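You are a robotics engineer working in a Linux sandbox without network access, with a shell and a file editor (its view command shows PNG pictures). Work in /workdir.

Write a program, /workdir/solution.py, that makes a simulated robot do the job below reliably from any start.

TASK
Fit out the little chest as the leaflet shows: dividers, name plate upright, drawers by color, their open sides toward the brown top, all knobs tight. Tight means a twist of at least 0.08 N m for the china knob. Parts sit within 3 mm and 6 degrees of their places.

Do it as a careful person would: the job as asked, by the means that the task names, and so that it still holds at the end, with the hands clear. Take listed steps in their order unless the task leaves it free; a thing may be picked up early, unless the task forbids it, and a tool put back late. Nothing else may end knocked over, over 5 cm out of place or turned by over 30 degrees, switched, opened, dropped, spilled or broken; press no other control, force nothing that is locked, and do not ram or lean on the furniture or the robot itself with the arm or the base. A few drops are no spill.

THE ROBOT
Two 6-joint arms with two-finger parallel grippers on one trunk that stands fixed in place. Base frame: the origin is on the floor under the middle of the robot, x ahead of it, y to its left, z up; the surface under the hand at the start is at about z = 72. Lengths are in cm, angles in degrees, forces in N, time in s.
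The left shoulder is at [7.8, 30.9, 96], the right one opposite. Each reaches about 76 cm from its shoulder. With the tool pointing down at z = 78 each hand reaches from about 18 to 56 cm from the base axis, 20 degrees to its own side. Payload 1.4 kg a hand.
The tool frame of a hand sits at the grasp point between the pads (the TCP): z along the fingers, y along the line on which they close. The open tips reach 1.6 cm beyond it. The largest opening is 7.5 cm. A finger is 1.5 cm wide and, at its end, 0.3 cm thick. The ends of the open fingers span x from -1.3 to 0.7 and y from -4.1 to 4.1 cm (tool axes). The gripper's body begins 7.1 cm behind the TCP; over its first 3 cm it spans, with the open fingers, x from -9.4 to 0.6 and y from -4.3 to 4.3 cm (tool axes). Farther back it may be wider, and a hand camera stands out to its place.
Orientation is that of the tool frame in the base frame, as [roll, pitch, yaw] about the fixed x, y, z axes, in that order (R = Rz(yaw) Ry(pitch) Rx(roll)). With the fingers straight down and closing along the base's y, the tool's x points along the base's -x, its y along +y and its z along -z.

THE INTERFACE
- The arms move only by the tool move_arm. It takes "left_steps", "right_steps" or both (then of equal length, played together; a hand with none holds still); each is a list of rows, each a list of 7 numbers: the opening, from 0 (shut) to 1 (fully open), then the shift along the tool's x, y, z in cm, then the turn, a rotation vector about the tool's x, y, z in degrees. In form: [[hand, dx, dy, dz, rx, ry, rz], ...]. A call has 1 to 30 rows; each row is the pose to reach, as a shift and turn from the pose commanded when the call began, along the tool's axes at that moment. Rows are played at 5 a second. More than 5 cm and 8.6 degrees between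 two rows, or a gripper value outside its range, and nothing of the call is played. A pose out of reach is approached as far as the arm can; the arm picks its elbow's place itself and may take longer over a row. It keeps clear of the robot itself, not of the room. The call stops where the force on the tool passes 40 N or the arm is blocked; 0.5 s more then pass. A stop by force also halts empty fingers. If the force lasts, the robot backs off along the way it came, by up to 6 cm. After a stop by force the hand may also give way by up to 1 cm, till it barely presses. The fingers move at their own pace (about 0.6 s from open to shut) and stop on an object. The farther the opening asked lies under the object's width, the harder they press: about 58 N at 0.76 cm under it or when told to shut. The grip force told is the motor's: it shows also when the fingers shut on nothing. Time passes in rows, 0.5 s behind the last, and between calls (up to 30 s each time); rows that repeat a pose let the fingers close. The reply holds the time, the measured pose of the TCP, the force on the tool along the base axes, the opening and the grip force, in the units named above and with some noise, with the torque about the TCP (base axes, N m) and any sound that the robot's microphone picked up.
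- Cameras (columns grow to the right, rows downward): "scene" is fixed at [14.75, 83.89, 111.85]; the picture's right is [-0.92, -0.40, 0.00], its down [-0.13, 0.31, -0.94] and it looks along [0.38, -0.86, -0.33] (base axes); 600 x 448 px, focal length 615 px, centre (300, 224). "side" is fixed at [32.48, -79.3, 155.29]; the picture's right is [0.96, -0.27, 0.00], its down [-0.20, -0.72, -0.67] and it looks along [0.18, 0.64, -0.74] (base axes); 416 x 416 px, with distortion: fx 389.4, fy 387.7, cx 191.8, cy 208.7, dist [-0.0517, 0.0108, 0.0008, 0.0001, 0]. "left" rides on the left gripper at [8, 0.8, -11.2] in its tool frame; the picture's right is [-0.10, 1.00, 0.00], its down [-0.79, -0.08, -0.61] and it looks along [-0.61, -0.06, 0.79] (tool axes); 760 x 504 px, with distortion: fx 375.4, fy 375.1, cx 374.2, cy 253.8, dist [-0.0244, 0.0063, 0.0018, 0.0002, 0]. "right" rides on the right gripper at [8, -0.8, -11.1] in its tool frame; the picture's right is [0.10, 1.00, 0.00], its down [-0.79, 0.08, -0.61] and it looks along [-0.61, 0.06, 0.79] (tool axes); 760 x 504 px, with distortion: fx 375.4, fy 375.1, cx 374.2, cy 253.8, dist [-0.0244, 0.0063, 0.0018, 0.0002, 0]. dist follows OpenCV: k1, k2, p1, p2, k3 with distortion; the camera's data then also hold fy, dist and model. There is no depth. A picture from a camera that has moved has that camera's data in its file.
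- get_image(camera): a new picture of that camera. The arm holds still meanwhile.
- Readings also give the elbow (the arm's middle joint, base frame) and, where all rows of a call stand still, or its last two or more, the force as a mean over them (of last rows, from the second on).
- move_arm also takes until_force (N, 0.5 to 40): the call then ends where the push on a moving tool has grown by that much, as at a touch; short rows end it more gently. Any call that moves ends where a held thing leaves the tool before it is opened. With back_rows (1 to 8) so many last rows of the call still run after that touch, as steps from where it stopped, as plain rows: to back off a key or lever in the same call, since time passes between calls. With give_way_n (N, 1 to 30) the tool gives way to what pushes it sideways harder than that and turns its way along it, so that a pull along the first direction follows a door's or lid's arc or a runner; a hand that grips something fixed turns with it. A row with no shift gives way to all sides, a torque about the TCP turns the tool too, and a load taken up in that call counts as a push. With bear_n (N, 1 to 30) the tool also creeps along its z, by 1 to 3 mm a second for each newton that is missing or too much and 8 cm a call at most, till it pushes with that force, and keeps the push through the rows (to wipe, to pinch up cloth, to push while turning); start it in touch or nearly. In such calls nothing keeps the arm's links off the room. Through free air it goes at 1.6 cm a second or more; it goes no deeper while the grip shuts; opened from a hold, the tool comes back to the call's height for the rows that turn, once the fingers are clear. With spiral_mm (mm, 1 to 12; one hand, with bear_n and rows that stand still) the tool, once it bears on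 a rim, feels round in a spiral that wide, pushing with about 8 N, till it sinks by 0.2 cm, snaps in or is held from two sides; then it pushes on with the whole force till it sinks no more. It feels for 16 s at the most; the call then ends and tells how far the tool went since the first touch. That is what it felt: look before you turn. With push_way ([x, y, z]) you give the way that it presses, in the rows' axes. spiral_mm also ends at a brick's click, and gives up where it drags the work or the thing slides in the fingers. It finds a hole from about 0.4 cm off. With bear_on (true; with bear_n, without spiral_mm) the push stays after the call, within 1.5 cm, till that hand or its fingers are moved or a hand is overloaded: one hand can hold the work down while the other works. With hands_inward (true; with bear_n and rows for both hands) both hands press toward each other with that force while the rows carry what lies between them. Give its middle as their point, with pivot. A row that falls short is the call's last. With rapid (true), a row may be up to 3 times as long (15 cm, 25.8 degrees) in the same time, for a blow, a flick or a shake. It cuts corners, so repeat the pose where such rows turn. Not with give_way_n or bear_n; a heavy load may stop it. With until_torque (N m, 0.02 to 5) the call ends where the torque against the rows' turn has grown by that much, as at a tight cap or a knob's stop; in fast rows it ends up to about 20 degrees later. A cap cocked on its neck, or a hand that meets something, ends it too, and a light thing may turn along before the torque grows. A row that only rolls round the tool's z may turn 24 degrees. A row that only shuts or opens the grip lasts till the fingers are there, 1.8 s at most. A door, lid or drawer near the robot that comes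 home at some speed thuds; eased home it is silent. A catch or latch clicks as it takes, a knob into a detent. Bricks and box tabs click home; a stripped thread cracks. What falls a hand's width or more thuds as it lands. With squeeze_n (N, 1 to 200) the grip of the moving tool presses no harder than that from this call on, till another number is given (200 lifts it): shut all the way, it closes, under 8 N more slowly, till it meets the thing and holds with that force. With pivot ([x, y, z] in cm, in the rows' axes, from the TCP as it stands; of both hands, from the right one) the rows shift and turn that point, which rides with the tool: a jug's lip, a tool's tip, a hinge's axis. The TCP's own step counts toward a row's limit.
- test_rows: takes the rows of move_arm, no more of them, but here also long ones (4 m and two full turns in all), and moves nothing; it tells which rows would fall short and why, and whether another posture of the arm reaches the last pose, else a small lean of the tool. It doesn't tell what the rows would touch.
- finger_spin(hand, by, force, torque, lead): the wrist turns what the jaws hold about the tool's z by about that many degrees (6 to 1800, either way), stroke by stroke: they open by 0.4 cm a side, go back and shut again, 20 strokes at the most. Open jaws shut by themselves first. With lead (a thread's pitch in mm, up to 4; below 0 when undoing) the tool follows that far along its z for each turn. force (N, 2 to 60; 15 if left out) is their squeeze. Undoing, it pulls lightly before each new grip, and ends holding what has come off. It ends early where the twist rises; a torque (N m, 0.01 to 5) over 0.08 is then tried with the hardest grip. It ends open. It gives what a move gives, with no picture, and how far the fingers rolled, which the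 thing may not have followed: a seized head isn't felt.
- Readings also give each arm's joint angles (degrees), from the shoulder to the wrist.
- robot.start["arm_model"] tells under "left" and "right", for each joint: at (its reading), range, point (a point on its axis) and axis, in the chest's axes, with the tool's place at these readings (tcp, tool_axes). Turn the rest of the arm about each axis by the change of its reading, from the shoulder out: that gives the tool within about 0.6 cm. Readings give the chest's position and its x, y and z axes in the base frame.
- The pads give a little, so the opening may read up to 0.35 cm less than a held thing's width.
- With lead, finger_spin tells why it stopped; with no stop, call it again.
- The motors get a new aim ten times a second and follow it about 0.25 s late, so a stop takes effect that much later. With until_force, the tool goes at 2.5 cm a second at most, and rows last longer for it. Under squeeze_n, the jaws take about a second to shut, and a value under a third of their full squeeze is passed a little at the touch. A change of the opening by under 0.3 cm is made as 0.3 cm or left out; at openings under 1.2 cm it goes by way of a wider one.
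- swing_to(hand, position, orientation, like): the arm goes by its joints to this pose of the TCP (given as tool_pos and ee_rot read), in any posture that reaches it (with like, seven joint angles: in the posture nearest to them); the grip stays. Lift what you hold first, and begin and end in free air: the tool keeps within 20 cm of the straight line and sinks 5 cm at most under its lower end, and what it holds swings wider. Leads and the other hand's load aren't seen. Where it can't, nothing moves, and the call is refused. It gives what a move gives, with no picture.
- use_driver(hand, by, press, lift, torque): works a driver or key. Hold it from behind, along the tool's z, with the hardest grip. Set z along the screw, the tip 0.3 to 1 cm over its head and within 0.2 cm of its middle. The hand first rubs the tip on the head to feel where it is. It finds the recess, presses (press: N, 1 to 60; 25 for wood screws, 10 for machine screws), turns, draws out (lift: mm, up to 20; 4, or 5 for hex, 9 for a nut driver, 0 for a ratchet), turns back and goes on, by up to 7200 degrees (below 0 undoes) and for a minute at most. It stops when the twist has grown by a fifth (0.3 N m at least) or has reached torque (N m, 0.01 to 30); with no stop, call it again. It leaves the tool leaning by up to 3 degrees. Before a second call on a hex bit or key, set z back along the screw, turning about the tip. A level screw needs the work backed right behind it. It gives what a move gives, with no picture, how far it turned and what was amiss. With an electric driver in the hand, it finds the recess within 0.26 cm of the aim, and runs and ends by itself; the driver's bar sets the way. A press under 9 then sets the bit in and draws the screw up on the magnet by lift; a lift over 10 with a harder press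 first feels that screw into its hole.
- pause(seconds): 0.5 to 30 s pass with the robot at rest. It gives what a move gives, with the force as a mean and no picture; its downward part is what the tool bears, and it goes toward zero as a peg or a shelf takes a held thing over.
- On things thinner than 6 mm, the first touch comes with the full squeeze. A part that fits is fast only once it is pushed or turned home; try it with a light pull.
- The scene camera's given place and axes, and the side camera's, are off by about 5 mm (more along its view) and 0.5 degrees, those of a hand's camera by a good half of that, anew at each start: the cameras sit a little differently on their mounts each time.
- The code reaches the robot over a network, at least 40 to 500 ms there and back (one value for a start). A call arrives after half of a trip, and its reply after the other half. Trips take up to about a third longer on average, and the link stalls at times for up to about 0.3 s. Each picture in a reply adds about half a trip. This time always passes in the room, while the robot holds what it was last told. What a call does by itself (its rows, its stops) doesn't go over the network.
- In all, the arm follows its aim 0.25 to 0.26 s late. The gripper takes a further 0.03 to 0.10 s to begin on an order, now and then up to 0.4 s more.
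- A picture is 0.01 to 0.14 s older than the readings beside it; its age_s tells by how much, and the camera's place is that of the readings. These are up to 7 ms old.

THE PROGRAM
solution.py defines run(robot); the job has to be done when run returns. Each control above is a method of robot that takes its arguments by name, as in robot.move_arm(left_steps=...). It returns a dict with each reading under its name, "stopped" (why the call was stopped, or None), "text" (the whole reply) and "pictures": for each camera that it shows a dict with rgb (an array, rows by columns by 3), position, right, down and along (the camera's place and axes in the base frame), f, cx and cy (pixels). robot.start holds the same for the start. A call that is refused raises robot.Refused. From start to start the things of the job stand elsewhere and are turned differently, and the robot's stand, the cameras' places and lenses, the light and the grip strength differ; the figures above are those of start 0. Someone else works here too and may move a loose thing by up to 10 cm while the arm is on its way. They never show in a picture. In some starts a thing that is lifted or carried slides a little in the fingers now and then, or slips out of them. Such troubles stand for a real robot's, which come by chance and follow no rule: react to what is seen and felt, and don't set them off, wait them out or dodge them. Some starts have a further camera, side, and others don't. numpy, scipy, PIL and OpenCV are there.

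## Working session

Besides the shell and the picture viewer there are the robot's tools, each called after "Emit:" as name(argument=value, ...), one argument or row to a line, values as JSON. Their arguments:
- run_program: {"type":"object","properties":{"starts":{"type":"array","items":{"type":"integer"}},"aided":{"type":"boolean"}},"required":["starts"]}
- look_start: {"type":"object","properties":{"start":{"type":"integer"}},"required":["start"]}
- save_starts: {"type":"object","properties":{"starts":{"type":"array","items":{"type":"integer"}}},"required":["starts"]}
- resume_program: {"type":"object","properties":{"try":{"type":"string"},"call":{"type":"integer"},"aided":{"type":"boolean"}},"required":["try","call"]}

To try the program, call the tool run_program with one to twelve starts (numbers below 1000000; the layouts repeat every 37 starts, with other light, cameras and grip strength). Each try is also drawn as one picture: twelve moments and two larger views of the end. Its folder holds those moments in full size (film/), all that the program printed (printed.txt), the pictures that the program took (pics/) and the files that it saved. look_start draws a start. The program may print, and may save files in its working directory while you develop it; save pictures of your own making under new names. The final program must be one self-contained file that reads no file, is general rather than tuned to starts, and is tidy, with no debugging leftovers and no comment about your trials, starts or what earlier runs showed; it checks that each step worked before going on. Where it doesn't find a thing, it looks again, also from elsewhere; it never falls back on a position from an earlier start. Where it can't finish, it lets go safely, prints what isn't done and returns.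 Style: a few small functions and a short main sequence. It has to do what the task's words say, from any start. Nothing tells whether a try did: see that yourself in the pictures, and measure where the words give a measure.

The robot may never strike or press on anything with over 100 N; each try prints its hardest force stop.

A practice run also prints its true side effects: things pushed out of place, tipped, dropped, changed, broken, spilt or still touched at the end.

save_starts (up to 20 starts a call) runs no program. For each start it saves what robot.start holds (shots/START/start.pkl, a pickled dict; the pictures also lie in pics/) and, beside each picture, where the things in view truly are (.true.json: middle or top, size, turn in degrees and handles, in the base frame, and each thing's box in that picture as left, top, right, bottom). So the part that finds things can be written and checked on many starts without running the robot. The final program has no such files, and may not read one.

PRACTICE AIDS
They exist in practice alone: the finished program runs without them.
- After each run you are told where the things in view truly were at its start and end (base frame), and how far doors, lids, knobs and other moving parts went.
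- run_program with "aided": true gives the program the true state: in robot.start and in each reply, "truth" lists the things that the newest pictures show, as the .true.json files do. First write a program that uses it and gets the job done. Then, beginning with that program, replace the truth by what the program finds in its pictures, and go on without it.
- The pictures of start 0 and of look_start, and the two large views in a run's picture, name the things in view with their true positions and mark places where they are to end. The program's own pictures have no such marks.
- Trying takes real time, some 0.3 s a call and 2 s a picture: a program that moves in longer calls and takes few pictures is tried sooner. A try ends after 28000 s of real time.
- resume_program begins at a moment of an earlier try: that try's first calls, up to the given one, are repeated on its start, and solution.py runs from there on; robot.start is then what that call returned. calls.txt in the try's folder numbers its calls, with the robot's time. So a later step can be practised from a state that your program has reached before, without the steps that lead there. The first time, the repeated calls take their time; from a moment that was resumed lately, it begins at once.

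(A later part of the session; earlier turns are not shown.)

Emit:
run_program(
  starts=[114,119,120,127,128,129,130,132,133,134],
)

```text
start 114: the program ran to its end; ended at 1034 s after 474 calls; force stops 0; side effects: none; picture: runs/040_start114/film.png
truly, at the start (base frame, cm): little chest frame middle [49.4, 13.2, 74.9], turned -174.0 degrees; long divider middle [62.7, -21.5, 75.1], turned -90.0 degrees; short divider middle [53.0, -25.0, 75.1], turned 0.0 degrees; short divider middle [53.0, -30.3, 75.1], turned 0.0 degrees; name plate middle [41.1, -23.3, 73.4], turned -5.0 degrees; red mini drawer middle [52.5, 33.4, 76.0], turned -88.0 degrees; yellow mini drawer middle [61.0, 45.8, 76.0], turned -43.0 degrees; green mini drawer middle [40.2, 40.6, 76.0], turned 157.0 degrees; pink mini drawer middle [61.5, 30.7, 76.0], turned -3.0 degrees; teal mini drawer middle [49.5, 42.6, 76.0], turned -167.0 degrees; grey mini drawer middle [35.7, 28.0, 75.5], turned -175.0 degrees; china knob middle [51.5, -1.5, 73.2], turned -31.0 degrees; china knob middle [56.5, -18.8, 74.1], turned 0.0 degrees; china knob middle [52.2, -15.7, 74.1], turned -88.0 degrees; china knob middle [48.3, -17.5, 74.1], turned 88.0 degrees; china knob middle [44.5, -3.1, 73.2], turned 73.0 degrees
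truly, at the end (base frame, cm): little chest frame middle [45.9, -9.7, 78.1], turned 90.0 degrees; long divider middle [46.6, -9.7, 78.2], turned 90.0 degrees; short divider middle [46.6, -12.6, 78.2], turned 1.0 degrees; short divider middle [46.5, -6.7, 78.2], turned 0.0 degrees; name plate middle [39.6, -22.9, 73.4], turned -5.0 degrees; red mini drawer middle [52.5, 33.4, 76.0], turned -88.0 degrees; yellow mini drawer middle [61.0, 45.8, 76.0], turned -43.0 degrees; green mini drawer middle [40.2, 40.6, 76.0], turned 157.0 degrees; pink mini drawer middle [61.5, 30.7, 76.0], turned -3.0 degrees; teal mini drawer middle [49.5, 42.6, 76.0], turned -167.0 degrees; grey mini drawer middle [35.7, 28.0, 75.5], turned -175.0 degrees; china knob middle [51.5, -1.5, 73.2], turned -31.0 degrees; china knob middle [55.0, -18.8, 74.1], turned -3.0 degrees; china knob middle [50.7, -15.6, 74.1], turned -89.0 degrees; china knob middle [46.9, -17.2, 74.1], turned 84.0 degrees; china knob middle [44.5, -3.1, 73.2], turned 73.0 degrees
573s short divider: the chest isn't where it was
701s short divider: it can't be made out
716s SEARCH short divider
822s SEARCH short divider
868s short divider: it can't be made out
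903s SEARCH short divider
973s SEARCH short divider
1033s short divider: it can't be made out
1033s SystemError('too many troubles')
1033s END real 1698s pics 140 open 14

start 119: the program ran to its end; ended at 3129 s after 1240 calls; force stops 0; side effects: none; picture: runs/040_start119/film.png
truly, at the start (base frame, cm): little chest frame middle [53.4, -0.2, 74.9], turned -39.0 degrees; long divider middle [63.0, -33.0, 75.1], turned -88.0 degrees; short divider middle [53.4, -36.8, 75.1], turned 2.0 degrees; short divider middle [53.6, -42.1, 75.1], turned 2.0 degrees; name plate middle [39.4, -36.9, 73.4], turned -133.0 degrees; red mini drawer middle [52.8, 23.6, 76.0], turned -92.0 degrees; yellow mini drawer middle [63.9, 42.4, 75.5], turned 21.0 degrees; green mini drawer middle [37.3, 33.6, 75.7], turned -164.0 degrees; pink mini drawer middle [61.8, 23.3, 76.0], turned -92.0 degrees; teal mini drawer middle [53.2, 33.6, 76.0], turned 88.0 degrees; grey mini drawer middle [43.8, 23.9, 76.0], turned -92.0 degrees; china knob middle [56.1, -18.6, 73.2], turned 36.0 degrees; china knob middle [53.8, -32.9, 74.1], turned -124.0 degrees; china knob middle [45.2, -18.8, 73.2], turned -76.0 degrees; china knob middle [48.5, -31.3, 74.1], turned -141.0 degrees; china knob middle [35.5, -18.2, 73.2], turned -151.0 degrees
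truly, at the end (base frame, cm): little chest frame middle [42.1, 1.0, 74.9], turned -68.0 degrees; long divider middle [41.4, 0.8, 74.8], turned 112.0 degrees; short divider middle [40.2, 3.5, 74.8], turned 22.0 degrees; short divider middle [42.5, -1.9, 74.8], turned 22.0 degrees; name plate middle [47.8, 3.4, 77.6], turned -68.0 degrees; red mini drawer middle [41.5, 7.1, 76.0], turned -68.0 degrees; yellow mini drawer middle [43.7, 1.7, 76.0], turned -68.0 degrees; green mini drawer middle [45.9, -3.8, 76.0], turned -68.0 degrees; pink mini drawer middle [36.8, 5.3, 76.0], turned -67.0 degrees; teal mini drawer middle [39.0, -0.2, 76.0], turned -67.0 degrees; grey mini drawer middle [41.2, -5.6, 76.0], turned -66.0 degrees; china knob middle [45.9, -3.8, 79.4], turned 174.0 degrees; china knob middle [41.2, -5.6, 79.4], turned -63.0 degrees; china knob middle [41.5, 7.1, 79.4], turned 74.0 degrees; china knob middle [39.1, -0.2, 79.4], turned 7.0 degrees; china knob middle [43.7, 1.7, 79.4], turned -88.0 degrees
3128s The chest is fitted out.
3128s END real 5007s pics 314 open 0

start 120: the program ran to its end; ended at 2619 s after 1226 calls; force stops 0; side effects: none; picture: runs/040_start120/film.png
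truly, at the start (base frame, cm): little chest frame middle [54.7, 9.1, 74.9], turned 172.0 degrees; long divider middle [63.6, -22.0, 75.1], turned -86.0 degrees; short divider middle [54.1, -26.1, 75.1], turned 4.0 degrees; short divider middle [54.4, -31.4, 75.1], turned 4.0 degrees; name plate middle [44.4, -31.6, 73.4], turned -115.0 degrees; red mini drawer middle [51.5, 33.5, 76.0], turned -90.0 degrees; yellow mini drawer middle [62.6, 40.1, 76.0], turned 125.0 degrees; green mini drawer middle [41.5, 38.4, 76.0], turned -148.0 degrees; pink mini drawer middle [59.2, 24.4, 75.5], turned 113.0 degrees; teal mini drawer middle [51.5, 43.5, 76.0], turned 90.0 degrees; grey mini drawer middle [34.0, 25.8, 75.1], turned 111.0 degrees; china knob middle [53.5, -6.3, 73.2], turned 74.0 degrees; china knob middle [54.4, -22.2, 74.1], turned -18.0 degrees; china knob middle [42.1, -4.2, 73.2], turned -33.0 degrees; china knob middle [47.4, -22.0, 74.1], turned 27.0 degrees; china knob middle [34.6, -9.0, 73.2], turned 26.0 degrees
truly, at the end (base frame, cm): little chest frame middle [42.6, 9.5, 74.9], turned 173.0 degrees; long divider middle [42.7, 10.1, 74.8], turned 173.0 degrees; short divider middle [45.7, 9.8, 74.8], turned 83.0 degrees; short divider middle [39.8, 10.5, 74.8], turned 83.0 degrees; name plate middle [41.9, 3.4, 77.6], turned 173.0 degrees; red mini drawer middle [48.2, 7.0, 76.0], turned 173.0 degrees; yellow mini drawer middle [42.4, 7.7, 76.0], turned 173.0 degrees; green mini drawer middle [36.5, 8.4, 76.0], turned 173.0 degrees; pink mini drawer middle [48.9, 12.0, 76.0], turned 174.0 degrees; teal mini drawer middle [43.0, 12.7, 76.0], turned 174.0 degrees; grey mini drawer middle [37.1, 13.4, 76.0], turned 175.0 degrees; china knob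 middle [36.6, 8.4, 79.4], turned -152.0 degrees; china knob middle [43.0, 12.6, 79.4], turned -20.0 degrees; china knob middle [48.2, 7.0, 79.4], turned 136.0 degrees; china knob middle [37.1, 13.4, 79.4], turned 105.0 degrees; china knob middle [48.9, 12.0, 79.4], turned -174.0 degrees
474s name plate: the fingers met something
852s PRESS teal drawer
2287s SEARCH knob
2618s The chest is fitted out.
2618s END real 4328s pics 293 open 0

start 127: the program ran to its end; ended at 3161 s after 1271 calls; force stops 0; side effects: none; picture: runs/040_start127/film.png
truly, at the start (base frame, cm): little chest frame middle [47.1, -4.3, 74.9], turned -114.0 degrees; long divider middle [58.0, -37.7, 75.1], turned -90.0 degrees; short divider middle [48.3, -41.1, 75.1], turned 0.0 degrees; short divider middle [48.3, -46.4, 75.1], turned 0.0 degrees; name plate middle [38.3, -48.3, 73.4], turned 62.0 degrees; red mini drawer middle [48.1, 18.4, 76.0], turned -90.0 degrees; yellow mini drawer middle [66.0, 35.1, 75.1], turned 171.0 degrees; green mini drawer middle [39.0, 37.2, 75.5], turned -176.0 degrees; pink mini drawer middle [55.1, 21.5, 76.0], turned 7.0 degrees; teal mini drawer middle [48.1, 28.4, 76.0], turned 90.0 degrees; grey mini drawer middle [33.1, 23.3, 75.8], turned -147.0 degrees; china knob middle [49.6, -26.7, 74.1], turned -18.0 degrees; china knob middle [49.9, -37.0, 74.1], turned 129.0 degrees; china knob middle [38.4, -21.3, 73.2], turned -130.0 degrees; china knob middle [41.4, -36.4, 74.1], turned 76.0 degrees; china knob middle [31.3, -16.2, 73.2], turned 70.0 degrees
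truly, at the end (base frame, cm): little chest frame middle [37.6, -4.9, 74.9], turned -115.0 degrees; long divider middle [37.0, -4.6, 74.8], turned -115.0 degrees; short divider middle [38.2, -1.8, 74.8], turned -25.0 degrees; short divider middle [35.7, -7.2, 74.8], turned -25.0 degrees; name plate middle [43.2, -7.5, 77.6], turned -114.0 degrees; red mini drawer middle [41.7, -0.3, 76.0], turned -115.0 degrees; yellow mini drawer middle [39.3, -5.6, 76.0], turned -115.0 degrees; green mini drawer middle [36.8, -11.0, 76.0], turned -115.0 degrees; pink mini drawer middle [37.1, 1.9, 76.0], turned -114.0 degrees; teal mini drawer middle [34.7, -3.5, 76.0], turned -114.0 degrees; grey mini drawer middle [32.2, -8.8, 76.0], turned -114.0 degrees; china knob middle [36.8, -10.9, 79.4], turned 122.0 degrees; china knob middle [32.2, -8.8, 79.4], turned -163.0 degrees; china knob middle [39.2, -5.6, 79.4], turned 15.0 degrees; china knob middle [34.8, -3.5, 79.4], turned -132.0 degrees; china knob middle [41.7, -0.3, 79.4], turned -101.0 degrees
1097s grey drawer: it doesn't go in
1243s grey drawer: it doesn't go in
3160s The chest is fitted out.
3160s END real 4889s pics 316 open 0

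start 128: the program ran to its end; ended at 351 s after 187 calls; force stops 0; side effects: cc long is still touched; picture: runs/040_start128/film.png
truly, at the start (base frame, cm): little chest frame middle [42.9, 7.9, 74.9], turned -107.0 degrees; long divider middle [52.7, -21.5, 75.1], turned -90.0 degrees; short divider middle [43.0, -25.0, 75.1], turned 0.0 degrees; short divider middle [43.0, -30.3, 75.1], turned 0.0 degrees; name plate middle [36.0, -37.7, 72.5], turned 122.0 degrees; red mini drawer middle [39.6, 33.7, 76.0], turned -88.0 degrees; yellow mini drawer middle [48.3, 43.9, 76.0], turned 92.0 degrees; green mini drawer middle [26.4, 45.8, 76.0], turned -131.0 degrees; pink mini drawer middle [49.8, 26.3, 75.6], turned -172.0 degrees; teal mini drawer middle [40.2, 43.1, 76.0], turned -68.0 degrees; grey mini drawer middle [25.8, 35.9, 76.0], turned 167.0 degrees; china knob middle [46.5, -13.3, 74.1], turned 0.0 degrees; china knob middle [46.7, -17.8, 74.1], turned 37.0 degrees; china knob middle [39.4, -10.7, 74.1], turned 144.0 degrees; china knob middle [37.8, -18.7, 74.1], turned 131.0 degrees; china knob middle [33.4, -15.4, 74.1], turned 171.0 degrees
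truly, at the end (base frame, cm): little chest frame middle [35.6, 8.7, 74.9], turned -108.0 degrees; long divider middle [42.5, 7.7, 82.4], turned -108.0 degrees; short divider middle [43.0, -25.0, 75.1], turned 0.0 degrees; short divider middle [43.0, -30.3, 75.1], turned 0.0 degrees; name plate middle [36.0, -37.7, 72.5], turned 122.0 degrees; red mini drawer middle [39.6, 33.7, 76.0], turned -88.0 degrees; yellow mini drawer middle [48.3, 43.9, 76.0], turned 92.0 degrees; green mini drawer middle [26.4, 45.8, 76.0], turned -131.0 degrees; pink mini drawer middle [49.8, 26.3, 75.6], turned -172.0 degrees; teal mini drawer middle [40.2, 43.1, 76.0], turned -68.0 degrees; grey mini drawer middle [25.8, 35.9, 76.0], turned 167.0 degrees; china knob middle [46.5, -13.3, 74.1], turned 0.0 degrees; china knob middle [46.7, -17.8, 74.1], turned 37.0 degrees; china knob middle [39.4, -10.7, 74.1], turned 144.0 degrees; china knob middle [37.8, -18.7, 74.1], turned 131.0 degrees; china knob middle [33.4, -15.4, 74.1], turned 171.0 degrees
148s Moving the chest: the chest isn't where it was
175s Moving the chest: the chest isn't where it was
197s Moving the chest: the chest isn't where it was
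220s Moving the chest: the chest isn't where it was
244s Moving the chest: the chest isn't where it was
271s Moving the chest: the chest isn't where it was
298s Moving the chest: the chest isn't where it was
350s long divider: the chest isn't where it was
350s SystemError('too many troubles')
350s END real 696s pics 53 open 16

start 129: the program ran to its end; ended at 1679 s after 812 calls; force stops 0; side effects: none; picture: runs/040_start129/film.png
truly, at the start (base frame, cm): little chest frame middle [53.8, 9.2, 74.9], turned -88.0 degrees; long divider middle [64.1, -21.6, 75.1], turned -89.0 degrees; short divider middle [54.5, -25.3, 75.1], turned 1.0 degrees; short divider middle [54.6, -30.6, 75.1], turned 1.0 degrees; name plate middle [34.2, -25.4, 72.5], turned 168.0 degrees; red mini drawer middle [54.4, 33.1, 76.0], turned -87.0 degrees; yellow mini drawer middle [60.1, 51.6, 75.6], turned -82.0 degrees; green mini drawer middle [41.1, 45.9, 76.0], turned 27.0 degrees; pink mini drawer middle [64.0, 29.3, 76.0], turned -18.0 degrees; teal mini drawer middle [53.8, 43.0, 76.0], turned 93.0 degrees; grey mini drawer middle [44.8, 25.4, 75.8], turned -44.0 degrees; china knob middle [55.6, -6.0, 73.2], turned 11.0 degrees; china knob middle [54.7, -20.3, 74.1], turned 86.0 degrees; china knob middle [49.4, -7.1, 73.2], turned -131.0 degrees; china knob middle [48.3, -19.9, 74.1], turned -36.0 degrees; china knob middle [38.2, -2.9, 73.2], turned 105.0 degrees
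truly, at the end (base frame, cm): little chest frame middle [40.5, 7.6, 74.9], turned -83.0 degrees; long divider middle [39.8, 7.5, 74.8], turned -83.0 degrees; short divider middle [39.4, 10.4, 74.8], turned 6.0 degrees; short divider middle [40.1, 4.6, 74.8], turned 7.0 degrees; name plate middle [46.5, 8.3, 77.6], turned -84.0 degrees; red mini drawer middle [41.6, 13.6, 76.0], turned -83.0 degrees; yellow mini drawer middle [50.4, 21.4, 75.7], turned 105.0 degrees; green mini drawer middle [42.9, 1.9, 76.0], turned -83.0 degrees; pink mini drawer middle [36.6, 13.0, 76.0], turned -83.0 degrees; teal mini drawer middle [37.2, 7.2, 76.0], turned -83.0 degrees; grey mini drawer middle [37.9, 1.4, 76.0], turned -83.0 degrees; china knob middle [55.6, -6.0, 73.2], turned 11.0 degrees; china knob middle [53.8, -20.2, 74.1], turned 86.0 degrees; china knob middle [49.4, -7.1, 73.2], turned -131.0 degrees; china knob middle [47.4, -19.8, 74.1], turned -36.0 degrees; china knob middle [46.9, 34.2, 74.1], turned -155.0 degrees
794s yellow drawer: the arm fell short
1239s yellow drawer: stopped in row 3 (left hand): the held thing left the t
1262s SEARCH yellow drawer
1476s yellow drawer: it isn't in sight
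1491s SEARCH yellow drawer
1527s SEARCH yellow drawer
1630s SEARCH yellow drawer
1678s SEARCH yellow drawer
1678s SystemError('too many troubles')
1678s END real 2231s pics 229 open 7

start 130: the program ran to its end; ended at 2808 s after 1252 calls; force stops 0; side effects: none; picture: runs/040_start130/film.png
truly, at the start (base frame, cm): little chest frame middle [48.1, 15.4, 74.9], turned 60.0 degrees; long divider middle [57.7, -16.5, 75.1], turned -90.0 degrees; short divider middle [48.0, -20.0, 75.1], turned 0.0 degrees; short divider middle [48.0, -25.3, 75.1], turned 0.0 degrees; name plate middle [39.9, -20.0, 73.4], turned 75.0 degrees; red mini drawer middle [47.6, 38.9, 76.0], turned -90.0 degrees; yellow mini drawer middle [56.5, 48.9, 76.0], turned 90.0 degrees; green mini drawer middle [30.7, 48.9, 75.5], turned -79.0 degrees; pink mini drawer middle [55.0, 37.3, 76.0], turned 49.0 degrees; teal mini drawer middle [47.5, 48.9, 76.0], turned 90.0 degrees; grey mini drawer middle [28.7, 40.1, 75.1], turned -78.0 degrees; china knob middle [46.8, -1.3, 73.2], turned 167.0 degrees; china knob middle [50.6, -15.9, 74.1], turned 148.0 degrees; china knob middle [41.5, -6.2, 74.1], turned -89.0 degrees; china knob middle [45.8, -12.0, 74.1], turned -4.0 degrees; china knob middle [30.0, 12.0, 73.2], turned 42.0 degrees
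truly, at the end (base frame, cm): little chest frame middle [35.3, 10.9, 74.9], turned 90.0 degrees; long divider middle [36.0, 10.9, 74.8], turned -90.0 degrees; short divider middle [36.1, 7.9, 74.8], turned 0.0 degrees; short divider middle [36.0, 13.8, 74.8], turned 0.0 degrees; name plate middle [29.2, 10.9, 77.6], turned 90.0 degrees; red mini drawer middle [33.5, 5.0, 76.0], turned 91.0 degrees; yellow mini drawer middle [33.5, 10.9, 76.0], turned 90.0 degrees; green mini drawer middle [33.4, 16.8, 76.0], turned 91.0 degrees; pink mini drawer middle [38.6, 5.0, 76.0], turned 92.0 degrees; teal mini drawer middle [38.5, 10.9, 76.0], turned 92.0 degrees; grey mini drawer middle [38.5, 16.8, 76.0], turned 92.0 degrees; china knob middle [33.5, 10.9, 79.4], turned -62.0 degrees; china knob middle [38.5, 10.9, 79.4], turned 143.0 degrees; china knob middle [33.5, 16.7, 79.4], turned -7.0 degrees; china knob middle [38.6, 5.0, 79.4], turned 155.0 degrees; china knob middle [38.5, 16.8, 79.4], turned 88.0 degrees
2807s The chest is fitted out.
2807s END real 4729s pics 313 open 0

start 132: the program ran to its end; ended at 2633 s after 1201 calls; force stops 0; side effects: none; picture: runs/040_start132/film.png
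truly, at the start (base frame, cm): little chest frame middle [54.7, 0.5, 74.9], turned -64.0 degrees; long divider middle [62.7, -31.5, 75.1], turned -90.0 degrees; short divider middle [53.0, -35.0, 75.1], turned 0.0 degrees; short divider middle [53.0, -40.3, 75.1], turned 0.0 degrees; name plate middle [43.4, -41.0, 73.4], turned -65.0 degrees; red mini drawer middle [51.4, 23.4, 76.0], turned 93.0 degrees; yellow mini drawer middle [59.7, 28.5, 76.0], turned -154.0 degrees; green mini drawer middle [40.3, 36.3, 76.0], turned 73.0 degrees; pink mini drawer middle [62.9, 19.3, 76.0], turned -67.0 degrees; teal mini drawer middle [51.2, 31.8, 76.0], turned 90.0 degrees; grey mini drawer middle [35.1, 22.0, 75.6], turned 23.0 degrees; china knob middle [50.5, -16.2, 73.2], turned 12.0 degrees; china knob middle [56.5, -28.8, 74.1], turned 0.0 degrees; china knob middle [46.1, -20.9, 74.1], turned 7.0 degrees; china knob middle [52.7, -28.3, 74.1], turned -77.0 degrees; china knob middle [39.7, -12.2, 73.2], turned 92.0 degrees
truly, at the end (base frame, cm): little chest frame middle [41.1, 2.5, 74.9], turned -91.0 degrees; long divider middle [40.4, 2.5, 74.8], turned -91.0 degrees; short divider middle [40.5, 5.5, 74.8], turned -1.0 degrees; short divider middle [40.3, -0.4, 74.8], turned -1.0 degrees; name plate middle [47.2, 2.4, 77.6], turned -92.0 degrees; red mini drawer middle [43.1, 8.3, 76.0], turned -91.0 degrees; yellow mini drawer middle [42.9, 2.5, 76.0], turned -91.0 degrees; green mini drawer middle [42.8, -3.4, 76.0], turned -91.0 degrees; pink mini drawer middle [38.0, 8.5, 76.0], turned -91.0 degrees; teal mini drawer middle [37.9, 2.6, 76.0], turned -91.0 degrees; grey mini drawer middle [37.7, -3.3, 76.0], turned -90.0 degrees; china knob middle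 [42.9, 2.5, 79.4], turned 158.0 degrees; china knob middle [37.7, -3.3, 79.4], turned 149.0 degrees; china knob middle [42.8, -3.4, 79.4], turned 148.0 degrees; china knob middle [37.9, 2.6, 79.4], turned 73.0 degrees; china knob middle [43.0, 8.3, 79.4], turned -88.0 degrees
2632s The chest is fitted out.
2632s END real 4313s pics 289 open 0

start 133: the program ran to its end; ended at 3468 s after 1449 calls; force stops 0; side effects: none; picture: runs/040_start133/film.png
truly, at the start (base frame, cm): little chest frame middle [48.2, 14.1, 74.9], turned 158.0 degrees; long divider middle [57.7, -16.5, 75.1], turned -90.0 degrees; short divider middle [48.0, -20.0, 75.1], turned 0.0 degrees; short divider middle [48.0, -25.3, 75.1], turned 0.0 degrees; name plate middle [32.8, -23.3, 73.4], turned 48.0 degrees; red mini drawer middle [51.3, 40.1, 76.0], turned 152.0 degrees; yellow mini drawer middle [56.6, 53.5, 76.0], turned -82.0 degrees; green mini drawer middle [34.9, 52.4, 76.0], turned 148.0 degrees; pink mini drawer middle [56.4, 30.4, 75.5], turned 176.0 degrees; teal mini drawer middle [47.5, 48.7, 76.0], turned 92.0 degrees; grey mini drawer middle [38.1, 44.2, 76.0], turned -176.0 degrees; china knob middle [51.5, -8.3, 74.1], turned 0.0 degrees; china knob middle [51.5, -13.8, 74.1], turned 0.0 degrees; china knob middle [46.8, -7.3, 74.1], turned 30.0 degrees; china knob middle [42.0, -11.4, 74.1], turned -26.0 degrees; china knob middle [38.3, -0.6, 73.2], turned -176.0 degrees
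truly, at the end (base frame, cm): little chest frame middle [36.0, 10.3, 74.9], turned -171.0 degrees; long divider middle [35.9, 11.0, 74.8], turned -171.0 degrees; short divider middle [38.8, 11.5, 74.8], turned 99.0 degrees; short divider middle [33.0, 10.6, 74.8], turned 99.0 degrees; name plate middle [37.0, 4.3, 77.6], turned -171.0 degrees; red mini drawer middle [42.1, 9.5, 76.0], turned -171.0 degrees; yellow mini drawer middle [36.3, 8.5, 76.0], turned -171.0 degrees; green mini drawer middle [30.5, 7.6, 76.0], turned -171.0 degrees; pink mini drawer middle [41.3, 14.5, 76.0], turned -170.0 degrees; teal mini drawer middle [35.5, 13.5, 76.0], turned -170.0 degrees; grey mini drawer middle [29.7, 12.6, 76.0], turned -170.0 degrees; china knob middle [35.5, 13.5, 79.4], turned 98.0 degrees; china knob middle [29.7, 12.6, 79.4], turned 169.0 degrees; china knob middle [30.5, 7.6, 79.4], turned -165.0 degrees; china knob middle [41.3, 14.5, 79.4], turned 56.0 degrees; china knob middle [42.1, 9.5, 79.4], turned -21.0 degrees
631s short divider: it doesn't enter the grooves
881s short divider: it doesn't enter the grooves
3468s The chest is fitted out.
3468s END real 5597s pics 366 open 0

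start 134: the program ran to its end; ended at 3226 s after 1483 calls; force stops 0; side effects: none; picture: runs/040_start134/film.png
truly, at the start (base frame, cm): little chest frame middle [54.3, 7.3, 74.9], turned 10.0 degrees; long divider middle [62.7, -21.5, 75.1], turned -90.0 degrees; short divider middle [53.0, -25.0, 75.1], turned 0.0 degrees; short divider middle [53.0, -30.3, 75.1], turned 0.0 degrees; name plate middle [41.5, -39.3, 72.5], turned -180.0 degrees; red mini drawer middle [54.0, 33.8, 76.0], turned -89.0 degrees; yellow mini drawer middle [64.8, 47.8, 76.0], turned 125.0 degrees; green mini drawer middle [40.3, 53.0, 75.1], turned -72.0 degrees; pink mini drawer middle [60.5, 32.9, 76.0], turned 90.0 degrees; teal mini drawer middle [53.9, 43.8, 76.0], turned 91.0 degrees; grey mini drawer middle [37.8, 32.2, 75.6], turned 179.0 degrees; china knob middle [56.5, -13.3, 74.1], turned 0.0 degrees; china knob middle [56.5, -18.8, 74.1], turned 0.0 degrees; china knob middle [45.6, -9.0, 73.2], turned -62.0 degrees; china knob middle [47.2, -17.7, 74.1], turned -145.0 degrees; china knob middle [37.2, 5.7, 73.2], turned 111.0 degrees
truly, at the end (base frame, cm): little chest frame middle [39.8, 6.8, 74.9], turned 84.0 degrees; long divider middle [40.5, 6.7, 74.8], turned -96.0 degrees; short divider middle [40.3, 3.8, 74.8], turned -6.0 degrees; short divider middle [40.9, 9.6, 74.8], turned -6.0 degrees; name plate middle [33.8, 7.5, 77.6], turned 84.0 degrees; red mini drawer middle [37.4, 1.2, 76.0], turned 84.0 degrees; yellow mini drawer middle [38.1, 7.0, 76.0], turned 84.0 degrees; green mini drawer middle [38.7, 12.9, 76.0], turned 84.0 degrees; pink mini drawer middle [42.5, 0.6, 76.0], turned 85.0 degrees; teal mini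 drawer middle [43.1, 6.4, 76.0], turned 85.0 degrees; grey mini drawer middle [43.7, 12.3, 76.0], turned 86.0 degrees; china knob middle [38.7, 12.8, 79.4], turned 174.0 degrees; china knob middle [43.0, 6.4, 79.4], turned -120.0 degrees; china knob middle [37.5, 1.2, 79.4], turned 152.0 degrees; china knob middle [38.1, 7.0, 79.4], turned -24.0 degrees; china knob middle [43.7, 12.3, 79.4], turned -84.0 degrees
533s short divider: it doesn't enter the grooves
886s yellow drawer: stopped in row 3 (left hand): the held thing left the t
1174s yellow drawer: the fingers met something
1230s yellow drawer: the arm fell short
3226s The chest is fitted out.
3226s END real 5090s pics 361 open 0
```

```bash
cd /workdir && cat runs/040_start128/log.txt | cut -c1-170 | head -50; echo ------; grep -n "" runs/040_start114/log.txt | sed -n '1,110p' | cut -c1-190
```

```text
71/113s CP 0 stock
71/113s stock 17
71/113s DRAG [42.21  8.09] -107 right w1.2 slant0 lean0 roll53 room20 -> stand [32.2  2.1] l0 yaw -92
75/148s !! Moving the chest: the chest isn't where it was
83/158s DRAG [42.21  8.09] -107 right w1.2 slant0 lean0 roll53 room20 -> stand [32.2  2.1] l0 yaw -92
89/175s !! Moving the chest: the chest isn't where it was
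97/185s DRAG [42.21  8.09] -107 right w1.2 slant0 lean0 roll53 room20 -> stand [32.2  2.1] l0 yaw -92
101/197s !! Moving the chest: the chest isn't where it was
109/207s DRAG [42.21  8.09] -107 right w1.2 slant0 lean0 roll53 room20 -> stand [32.2  2.1] l0 yaw -92
114/220s !! Moving the chest: the chest isn't where it was
122/230s DRAG [42.21  8.09] -107 right w1.2 slant0 lean0 roll53 room20 -> stand [32.2  2.1] l0 yaw -92
127/244s !! Moving the chest: the chest isn't where it was
135/255s DRAG [42.21  8.09] -107 right w1.2 slant0 lean0 roll53 room20 -> stand [32.2  2.1] l0 yaw -92
140/271s !! Moving the chest: the chest isn't where it was
148/282s DRAG [42.21  8.09] -107 right w1.2 slant0 lean0 roll53 room20 -> stand [32.2  2.1] l0 yaw -92
153/298s !! Moving the chest: the chest isn't where it was
161/308s CP 1 long divider
167/317s  close q0.92 vote inf pics [46, 47]
167/317s LOCATE long divider [ 52.8 -21.8  75.1] l0 y90 
167/317s  plan right w0.5 slant0 lean0 roll-81 room23 -> SEAT [42.2  8.1] l0
172/323s   sight #48 [-0.04  0.01  0.01] paint 0.97
174/324s   sight #49 [0.02 0.01 0.03] paint 0.95
176/330s   grasped [-0.07 -0.04  0.04  0.28 -0.1  -0.14] gap 0.41
179/333s   held #50 q[0.7] [ 0.1  0.  -0.1  0.1  0.2  0.2] gap 0.41
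182/340s   SIDE #51 [np.float64(0.79)] [-0.21 -0.19  0.05 -0.55  0.59 -0.96]
187/350s !! long divider: the chest isn't where it was
Traceback (most recent call last):
  File "solution.py", line 2069, in do_step
    part = seated[0] if seated else fit_part(bench, kind, seat, step.insert)
                                    ~~~~~~~~^^^^^^^^^^^^^^^^^^^^^^^^^^^^^^^^
  File "solution.py", line 2134, in g
    r=f(*a,**k)
  File "solution.py", line 2053, in fit_part
    insert(hold)
    ~~~~~~^^^^^^
  File "solution.py", line 1852, in slide_divider
    hold.hover(near_end(0, 0, 1.4, 1.5))
    ~~~~~~~~~~^^^^^^^^^^^^^^^^^^^^^^^^^^
  File "solution.py", line 1673, in hover
    self.look()
    ~~~~~~~~~^^
  File "solution.py", line 2134, in g
    r=f(*a,**k)
  File "solution.py", line 1664, in look
    see_chest(self.bench, view)
    ~~~~~~~~~^^^^^^^^^^^^^^^^^^
  File "solution.py", line 2134, in g
    r=f(*a,**k)
  File "solution.py", line 1578, in see_chest
    raise Trouble("the chest isn't where it was")
------
1:70/119s CP 0 stock
2:70/119s stock 17
3:70/119s DRAG [49.4 14. ] -174 left w1.2 slant0 lean0 roll55 room38 -> stand [41.4 10. ] l0 yaw -174
4:74/154s   sight #32 [-0.01  0.03  0.04] paint 1.00
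5:76/156s   sight #33 [ 0.02 -0.02 -0.  ] paint 1.00
6:78/162s   grasped [ 0.03 -0.    0.03 -0.09 -0.05 -0.  ] gap 1.18
7:86/178s DRAG [41.5  10.63] -173 None
8:86/178s CP 1 long divider
9:95/200s  close q0.86 vote inf pics [35, 36]
10:95/200s LOCATE long divider [ 62.8 -21.7  75.1] l0 y89 
11:95/200s  plan right w0.5 slant11 lean15 roll-81 room14 -> SEAT [41.5 10.6] l0
12:100/210s   sight #37 [-0.07  0.13  0.08] paint 1.00
13:102/211s   sight #38 [ 0.07 -0.01  0.06] paint 1.00
14:104/217s   grasped [ 0.12  0.44 -0.36 -1.01  0.57  0.5 ] gap 0.59
15:107/221s   held #39 q[0.88] [ 0.1 -0.   0.1 -0.4 -0.5 -0.2] gap 0.4
16:110/228s   SIDE #40 [np.float64(0.81)] [-0.64 -0.19  0.23 -0.74  0.77 -0.93]
17:115/237s    #41 off [ 0.48  0.5   7.44  1.75 -5.07  1.43] cq0.81 [-0.   0.1 -0.1] q[0.89] [ 0.  -0.   0.1 -0.1 -0.3 -0. ] 
18:117/242s    #42 off [-0.32  0.08  6.47 -0.31 -4.5   0.15] cq0.83 [-0.1  0.1 -0.2] q[0.89] [ 0.1 -0.   0.1 -0.  -0.3  0. ] 
19:119/248s    #43 off [-0.    0.31  5.37  0.92 -4.92  0.02] cq0.81 [0. 0. 0.]  
20:122/251s    #44 off [-0.59 -0.22  5.9  -0.3  -3.65  0.11] cq0.81 [-0.  -0.1  0. ] q[0.86] [ 0.2 -0.  -0.1 -0.2  0.2 -0. ] 
21:124/257s    #45 off [ 0.1  -0.02  6.47 -0.25 -5.    0.14] cq0.82 [ 0.   0.  -0.1] q[0.89] [ 0.1 -0.   0.1 -0.1 -0.3  0. ] 
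22:126/263s    #46 off [ 0.15  0.01  4.71  0.53 -5.2  -0.22] cq0.81 [0.1 0.  0.2]  
23:128/269s    #47 off [-0.01 -0.    3.75 -0.16  0.39 -0.26] cq0.81 [-0.   0.  -0.1]  
24:130/275s    sink False [ 0.05  0.02  2.32  0.22 -0.1  -0.15] 
25:135/282s   SIDE #48 [np.float64(0.78)] [-0.07  0.03 -0.05 -0.02 -0.03  0.32]
26:140/292s    #49 off [ 0.4   0.02  7.7   0.98 -5.1  -0.07] cq0.83 [ 0.1 -0.2  0.2] q[0.89] [ 0.  -0.   0.1 -0.1 -0.3 -0. ] 
27:142/297s    #50 off [-0.17 -0.    6.57 -0.37 -4.57  0.08] cq0.82 [-0.1  0.1 -0.1] q[0.88] [ 0.  -0.   0.1 -0.1 -0.3  0. ] 
28:144/303s    #51 off [ 0.    0.32  5.41  1.23 -5.29  0.28] cq0.81 [ 0.   0.1 -0.1]  
29:147/306s    #52 off [-0.2  -0.    6.32  0.1  -4.46  0.25] cq0.82 [ 0.  -0.1  0.1] q[0.87] [ 0.  -0.   0.1 -0.1 -0.2  0. ] 
30:149/312s    #53 off [ 0.03  0.1   6.75  0.17 -5.08 -0.07] cq0.82 [ 0. -0.  0.] q[0.89] [ 0.  -0.   0.1 -0.1 -0.2 -0. ] 
31:151/318s    #54 off [-0.24  0.13  5.35  1.08 -4.92  0.21] cq0.81 [-0.1  0.1 -0.1]  
32:156/326s   SIDE #55 [np.float64(0.81)] [-0.06  0.03 -0.1  -0.01  0.15  0.28]
33:161/336s    #56 off [ 0.25  0.3   7.86  1.06 -5.19  0.3 ] cq0.83 [ 0.1 -0.1  0.1] q[0.89] [ 0.  -0.   0.2 -0.1 -0.2 -0. ] 
34:163/341s    #57 off [-0.32 -0.02  6.49 -0.2  -4.43  0.19] cq0.81 [-0.1  0.  -0.1] q[0.89] [ 0.  -0.   0.1 -0.  -0.1  0. ] 
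35:165/347s    #58 off [ 0.17  0.02  4.83  0.81 -5.35 -0.17] cq0.81 [0.  0.1 0.2]  
36:167/353s    #59 off [ 0.07  0.03  3.91 -0.35  0.52 -0.14] cq0.82 [ 0.  -0.  -0.1]  
37:170/362s    sink True [ 0.09  0.05  0.58  0.15 -0.22 -0.11] 
38:170/362s   let go tz -0.05 [1.2, 1.1, -0.3]
39:173/365s   HEIGHT #60 long divider 0.11 
40:173/365s DRAG [41.4  10.61] -173 None
41:173/365s CP 2 short divider
42:181/384s  close q0.86 vote inf pics [61, 62]
43:181/384s LOCATE short divider [ 51.3 -25.   75.1] l0 y-2 
44:181/384s  plan right w0.5 slant22 lean0 roll11 room40 -> SEAT [44.3 11. ] l0
45:186/393s   sight #63 [ 0.17 -0.15  0.17] paint 1.00
46:188/394s   sight #64 [-0.02 -0.01  0.09] paint 1.00
47:190/401s   grasped [-0.02  0.04  0.01  0.02 -0.06 -0.  ] gap 0.43
48:193/404s   held #65 q[0.76] [ 0.1 -0.   0.  -0.1  0.1  0.1] gap 0.43
49:196/409s   SIDE #66 [np.float64(0.7)] [-0.46 -0.04 -0.06 -0.21  0.18 -0.3 ]
50:201/420s    #67 off [-0.05 -0.45  7.81 -1.18 -8.75 -0.29] cq0.89 [0.2 0.1 0.1] q[0.63 0.62] [ 0.  -0.   0.  -0.3 -0.1 -0.1] 
51:203/427s    #68 off [-0.13  0.23  6.44 -0.   -7.88 -0.13] cq0.84 [-0.1  0.  -0.1] q[0.71] [ 0.1 -0.  -0.   0.2  0.1  0.1] 
52:205/432s    #69 off [ 0.23 -0.01  4.55 -0.11 -8.73  0.28] cq0.80 [-0.1  0.1 -0.2]  
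53:207/438s    #70 off [-0.11 -0.02  3.86  0.43  1.59 -0.46] cq0.83 [ 0.  -0.1  0.3]  
54:210/447s    sink True [-0.08 -0.    0.44  0.02  0.18 -0.1 ] 
55:210/447s   let go tz -0.03 [-5.2, -3.8, 0.9]
56:213/450s   HEIGHT #71 short divider 0.6 
57:217/455s   HEIGHT #72 short divider 0.09 
58:217/455s CP 3 short divider
59:224/467s  close q0.86 vote inf pics [73, 74]
60:224/467s LOCATE short divider [ 51.4 -30.7  75.1] l0 y-2 
61:224/467s  plan right w0.5 slant11 lean0 roll4 room33 -> SEAT [38.4  9.9] l0
62:229/473s   sight #75 [0.05 0.13 0.06] paint 1.00
63:231/475s   sight #76 [-0.26  0.1   0.28] paint 0.99
64:233/481s   grasped [ 0.11  0.03 -0.    0.    0.25  0.08] gap 0.4
65:236/484s   held #77 q[0.85] [-0.3 -0.   0.1 -0.2 -0.  -0.2] gap 0.4
66:239/490s   SIDE #78 [np.float64(0.75)] [-0.23 -0.04 -0.1  -0.15  0.14 -0.21]
67:244/501s    #79 off [-1.01 -0.56  7.9  -0.15 -8.55 -1.3 ] cq0.81 [ 0.1 -0.3  0.4] q[0.75] [ 0.1 -0.1 -0.4 -0.5 -0.2  0.3] 
68:246/507s    #80 off [ 0.2   0.4   6.21  0.39 -7.86  0.1 ] cq0.83 [-0.1  0.1 -0.2] q[0.65 0.76] [-0.2 -0.  -0.2 -0.2 -0.3  0.3] 
69:248/513s    #81 off [ 0.19 -0.06  4.86  0.04 -8.78  0.15] cq0.81 [ 0.   0.1 -0. ]  
70:250/519s    #82 off [-0.02 -0.05  3.77  0.41  1.55 -0.72] cq0.72 [ 0.1 -0.   0.6]  
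71:252/525s    sink False [ 0.01 -0.11  2.86 -0.14 -0.34 -0.16] 
72:255/528s    #83 off [ 0.05 -0.8   6.78  0.39 -7.88 -0.07] cq0.85 [ 0.7  0.5 -0.1] q[0.79] [ 0.2 -0.1 -0.7 -0.7 -0.1  0.3] 
73:257/534s    #84 off [ 0.25  0.07  5.94  0.03 -8.3  -0.21] cq0.83 [ 0.1 -0.2  0.2] q[0.7] [-0.1 -0.   0.1 -0.3 -0.2  0.2] 
74:259/540s    #85 off [ 0.02 -0.05  4.79 -0.14 -8.83  0.16] cq0.81 [-0.  0. -0.]  
75:261/546s    #86 off [-0.04 -0.02  3.87  0.36  1.37 -0.48] cq0.75 [ 0.  -0.   0.1]  
76:263/552s    sink False [-0.09 -0.1   2.69 -0.25 -0.1  -0.11] 
77:268/562s   SIDE #87 [np.float64(0.55)] [-0.53 -0.03 -0.45 -0.12  4.26 -0.38]
78:273/573s !! short divider: the chest isn't where it was
79:278/585s   SIDE #89 [np.float64(0.53)] [-0.02 -0.01 -0.06  0.04 -0.44 -0.15]
80:290/607s DRAG [40.42  9.98] -172 None
81:290/607s CP 4 short divider
82:297/627s  close q0.43 vote inf pics [92, 93]
83:304/644s  close q0.59 vote inf pics [94, 95]
84:313/664s  close q0.34 vote inf pics [96, 97]
85:320/681s  close q0.56 vote inf pics [98, 99]
86:327/701s  close q0.34 vote inf pics [100, 101]
87:327/701s !! short divider: it can't be made out
88:334/716s DRAG [40.42  9.98] -172 None
89:334/716s CP 5 short divider
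90:334/716s !! SEARCH short divider
91:356/765s  close q0.52 vote inf pics [107, 108]
92:364/786s  close q0.49 vote inf pics [109, 110]
93:372/803s  close q0.37 vote inf pics [111, 112]
94:380/822s  close q0.47 vote inf pics [113, 114]
95:380/822s !! SEARCH short divider
96:401/868s  close q0.17 vote inf pics [119, 120]
97:401/868s !! short divider: it can't be made out
98:408/884s DRAG [40.42  9.98] -172 None
99:408/884s CP 6 short divider
100:416/903s  close q0.42 vote inf pics [122, 123]
101:416/903s !! SEARCH short divider
102:437/954s  close q0.61 vote inf pics [128, 129]
103:445/973s  close q0.47 vote inf pics [130, 131]
104:445/973s !! SEARCH short divider
105:465/1015s  close q0.34 vote inf pics [136, 137]
106:474/1033s  close q0.28 vote inf pics [138, 139]
107:474/1033s !! short divider: it can't be made out
108:Traceback (most recent call last):
109:  File "solution.py", line 2069, in do_step
110:    part = seated[0] if seated else fit_part(bench, kind, seat, step.insert)
```

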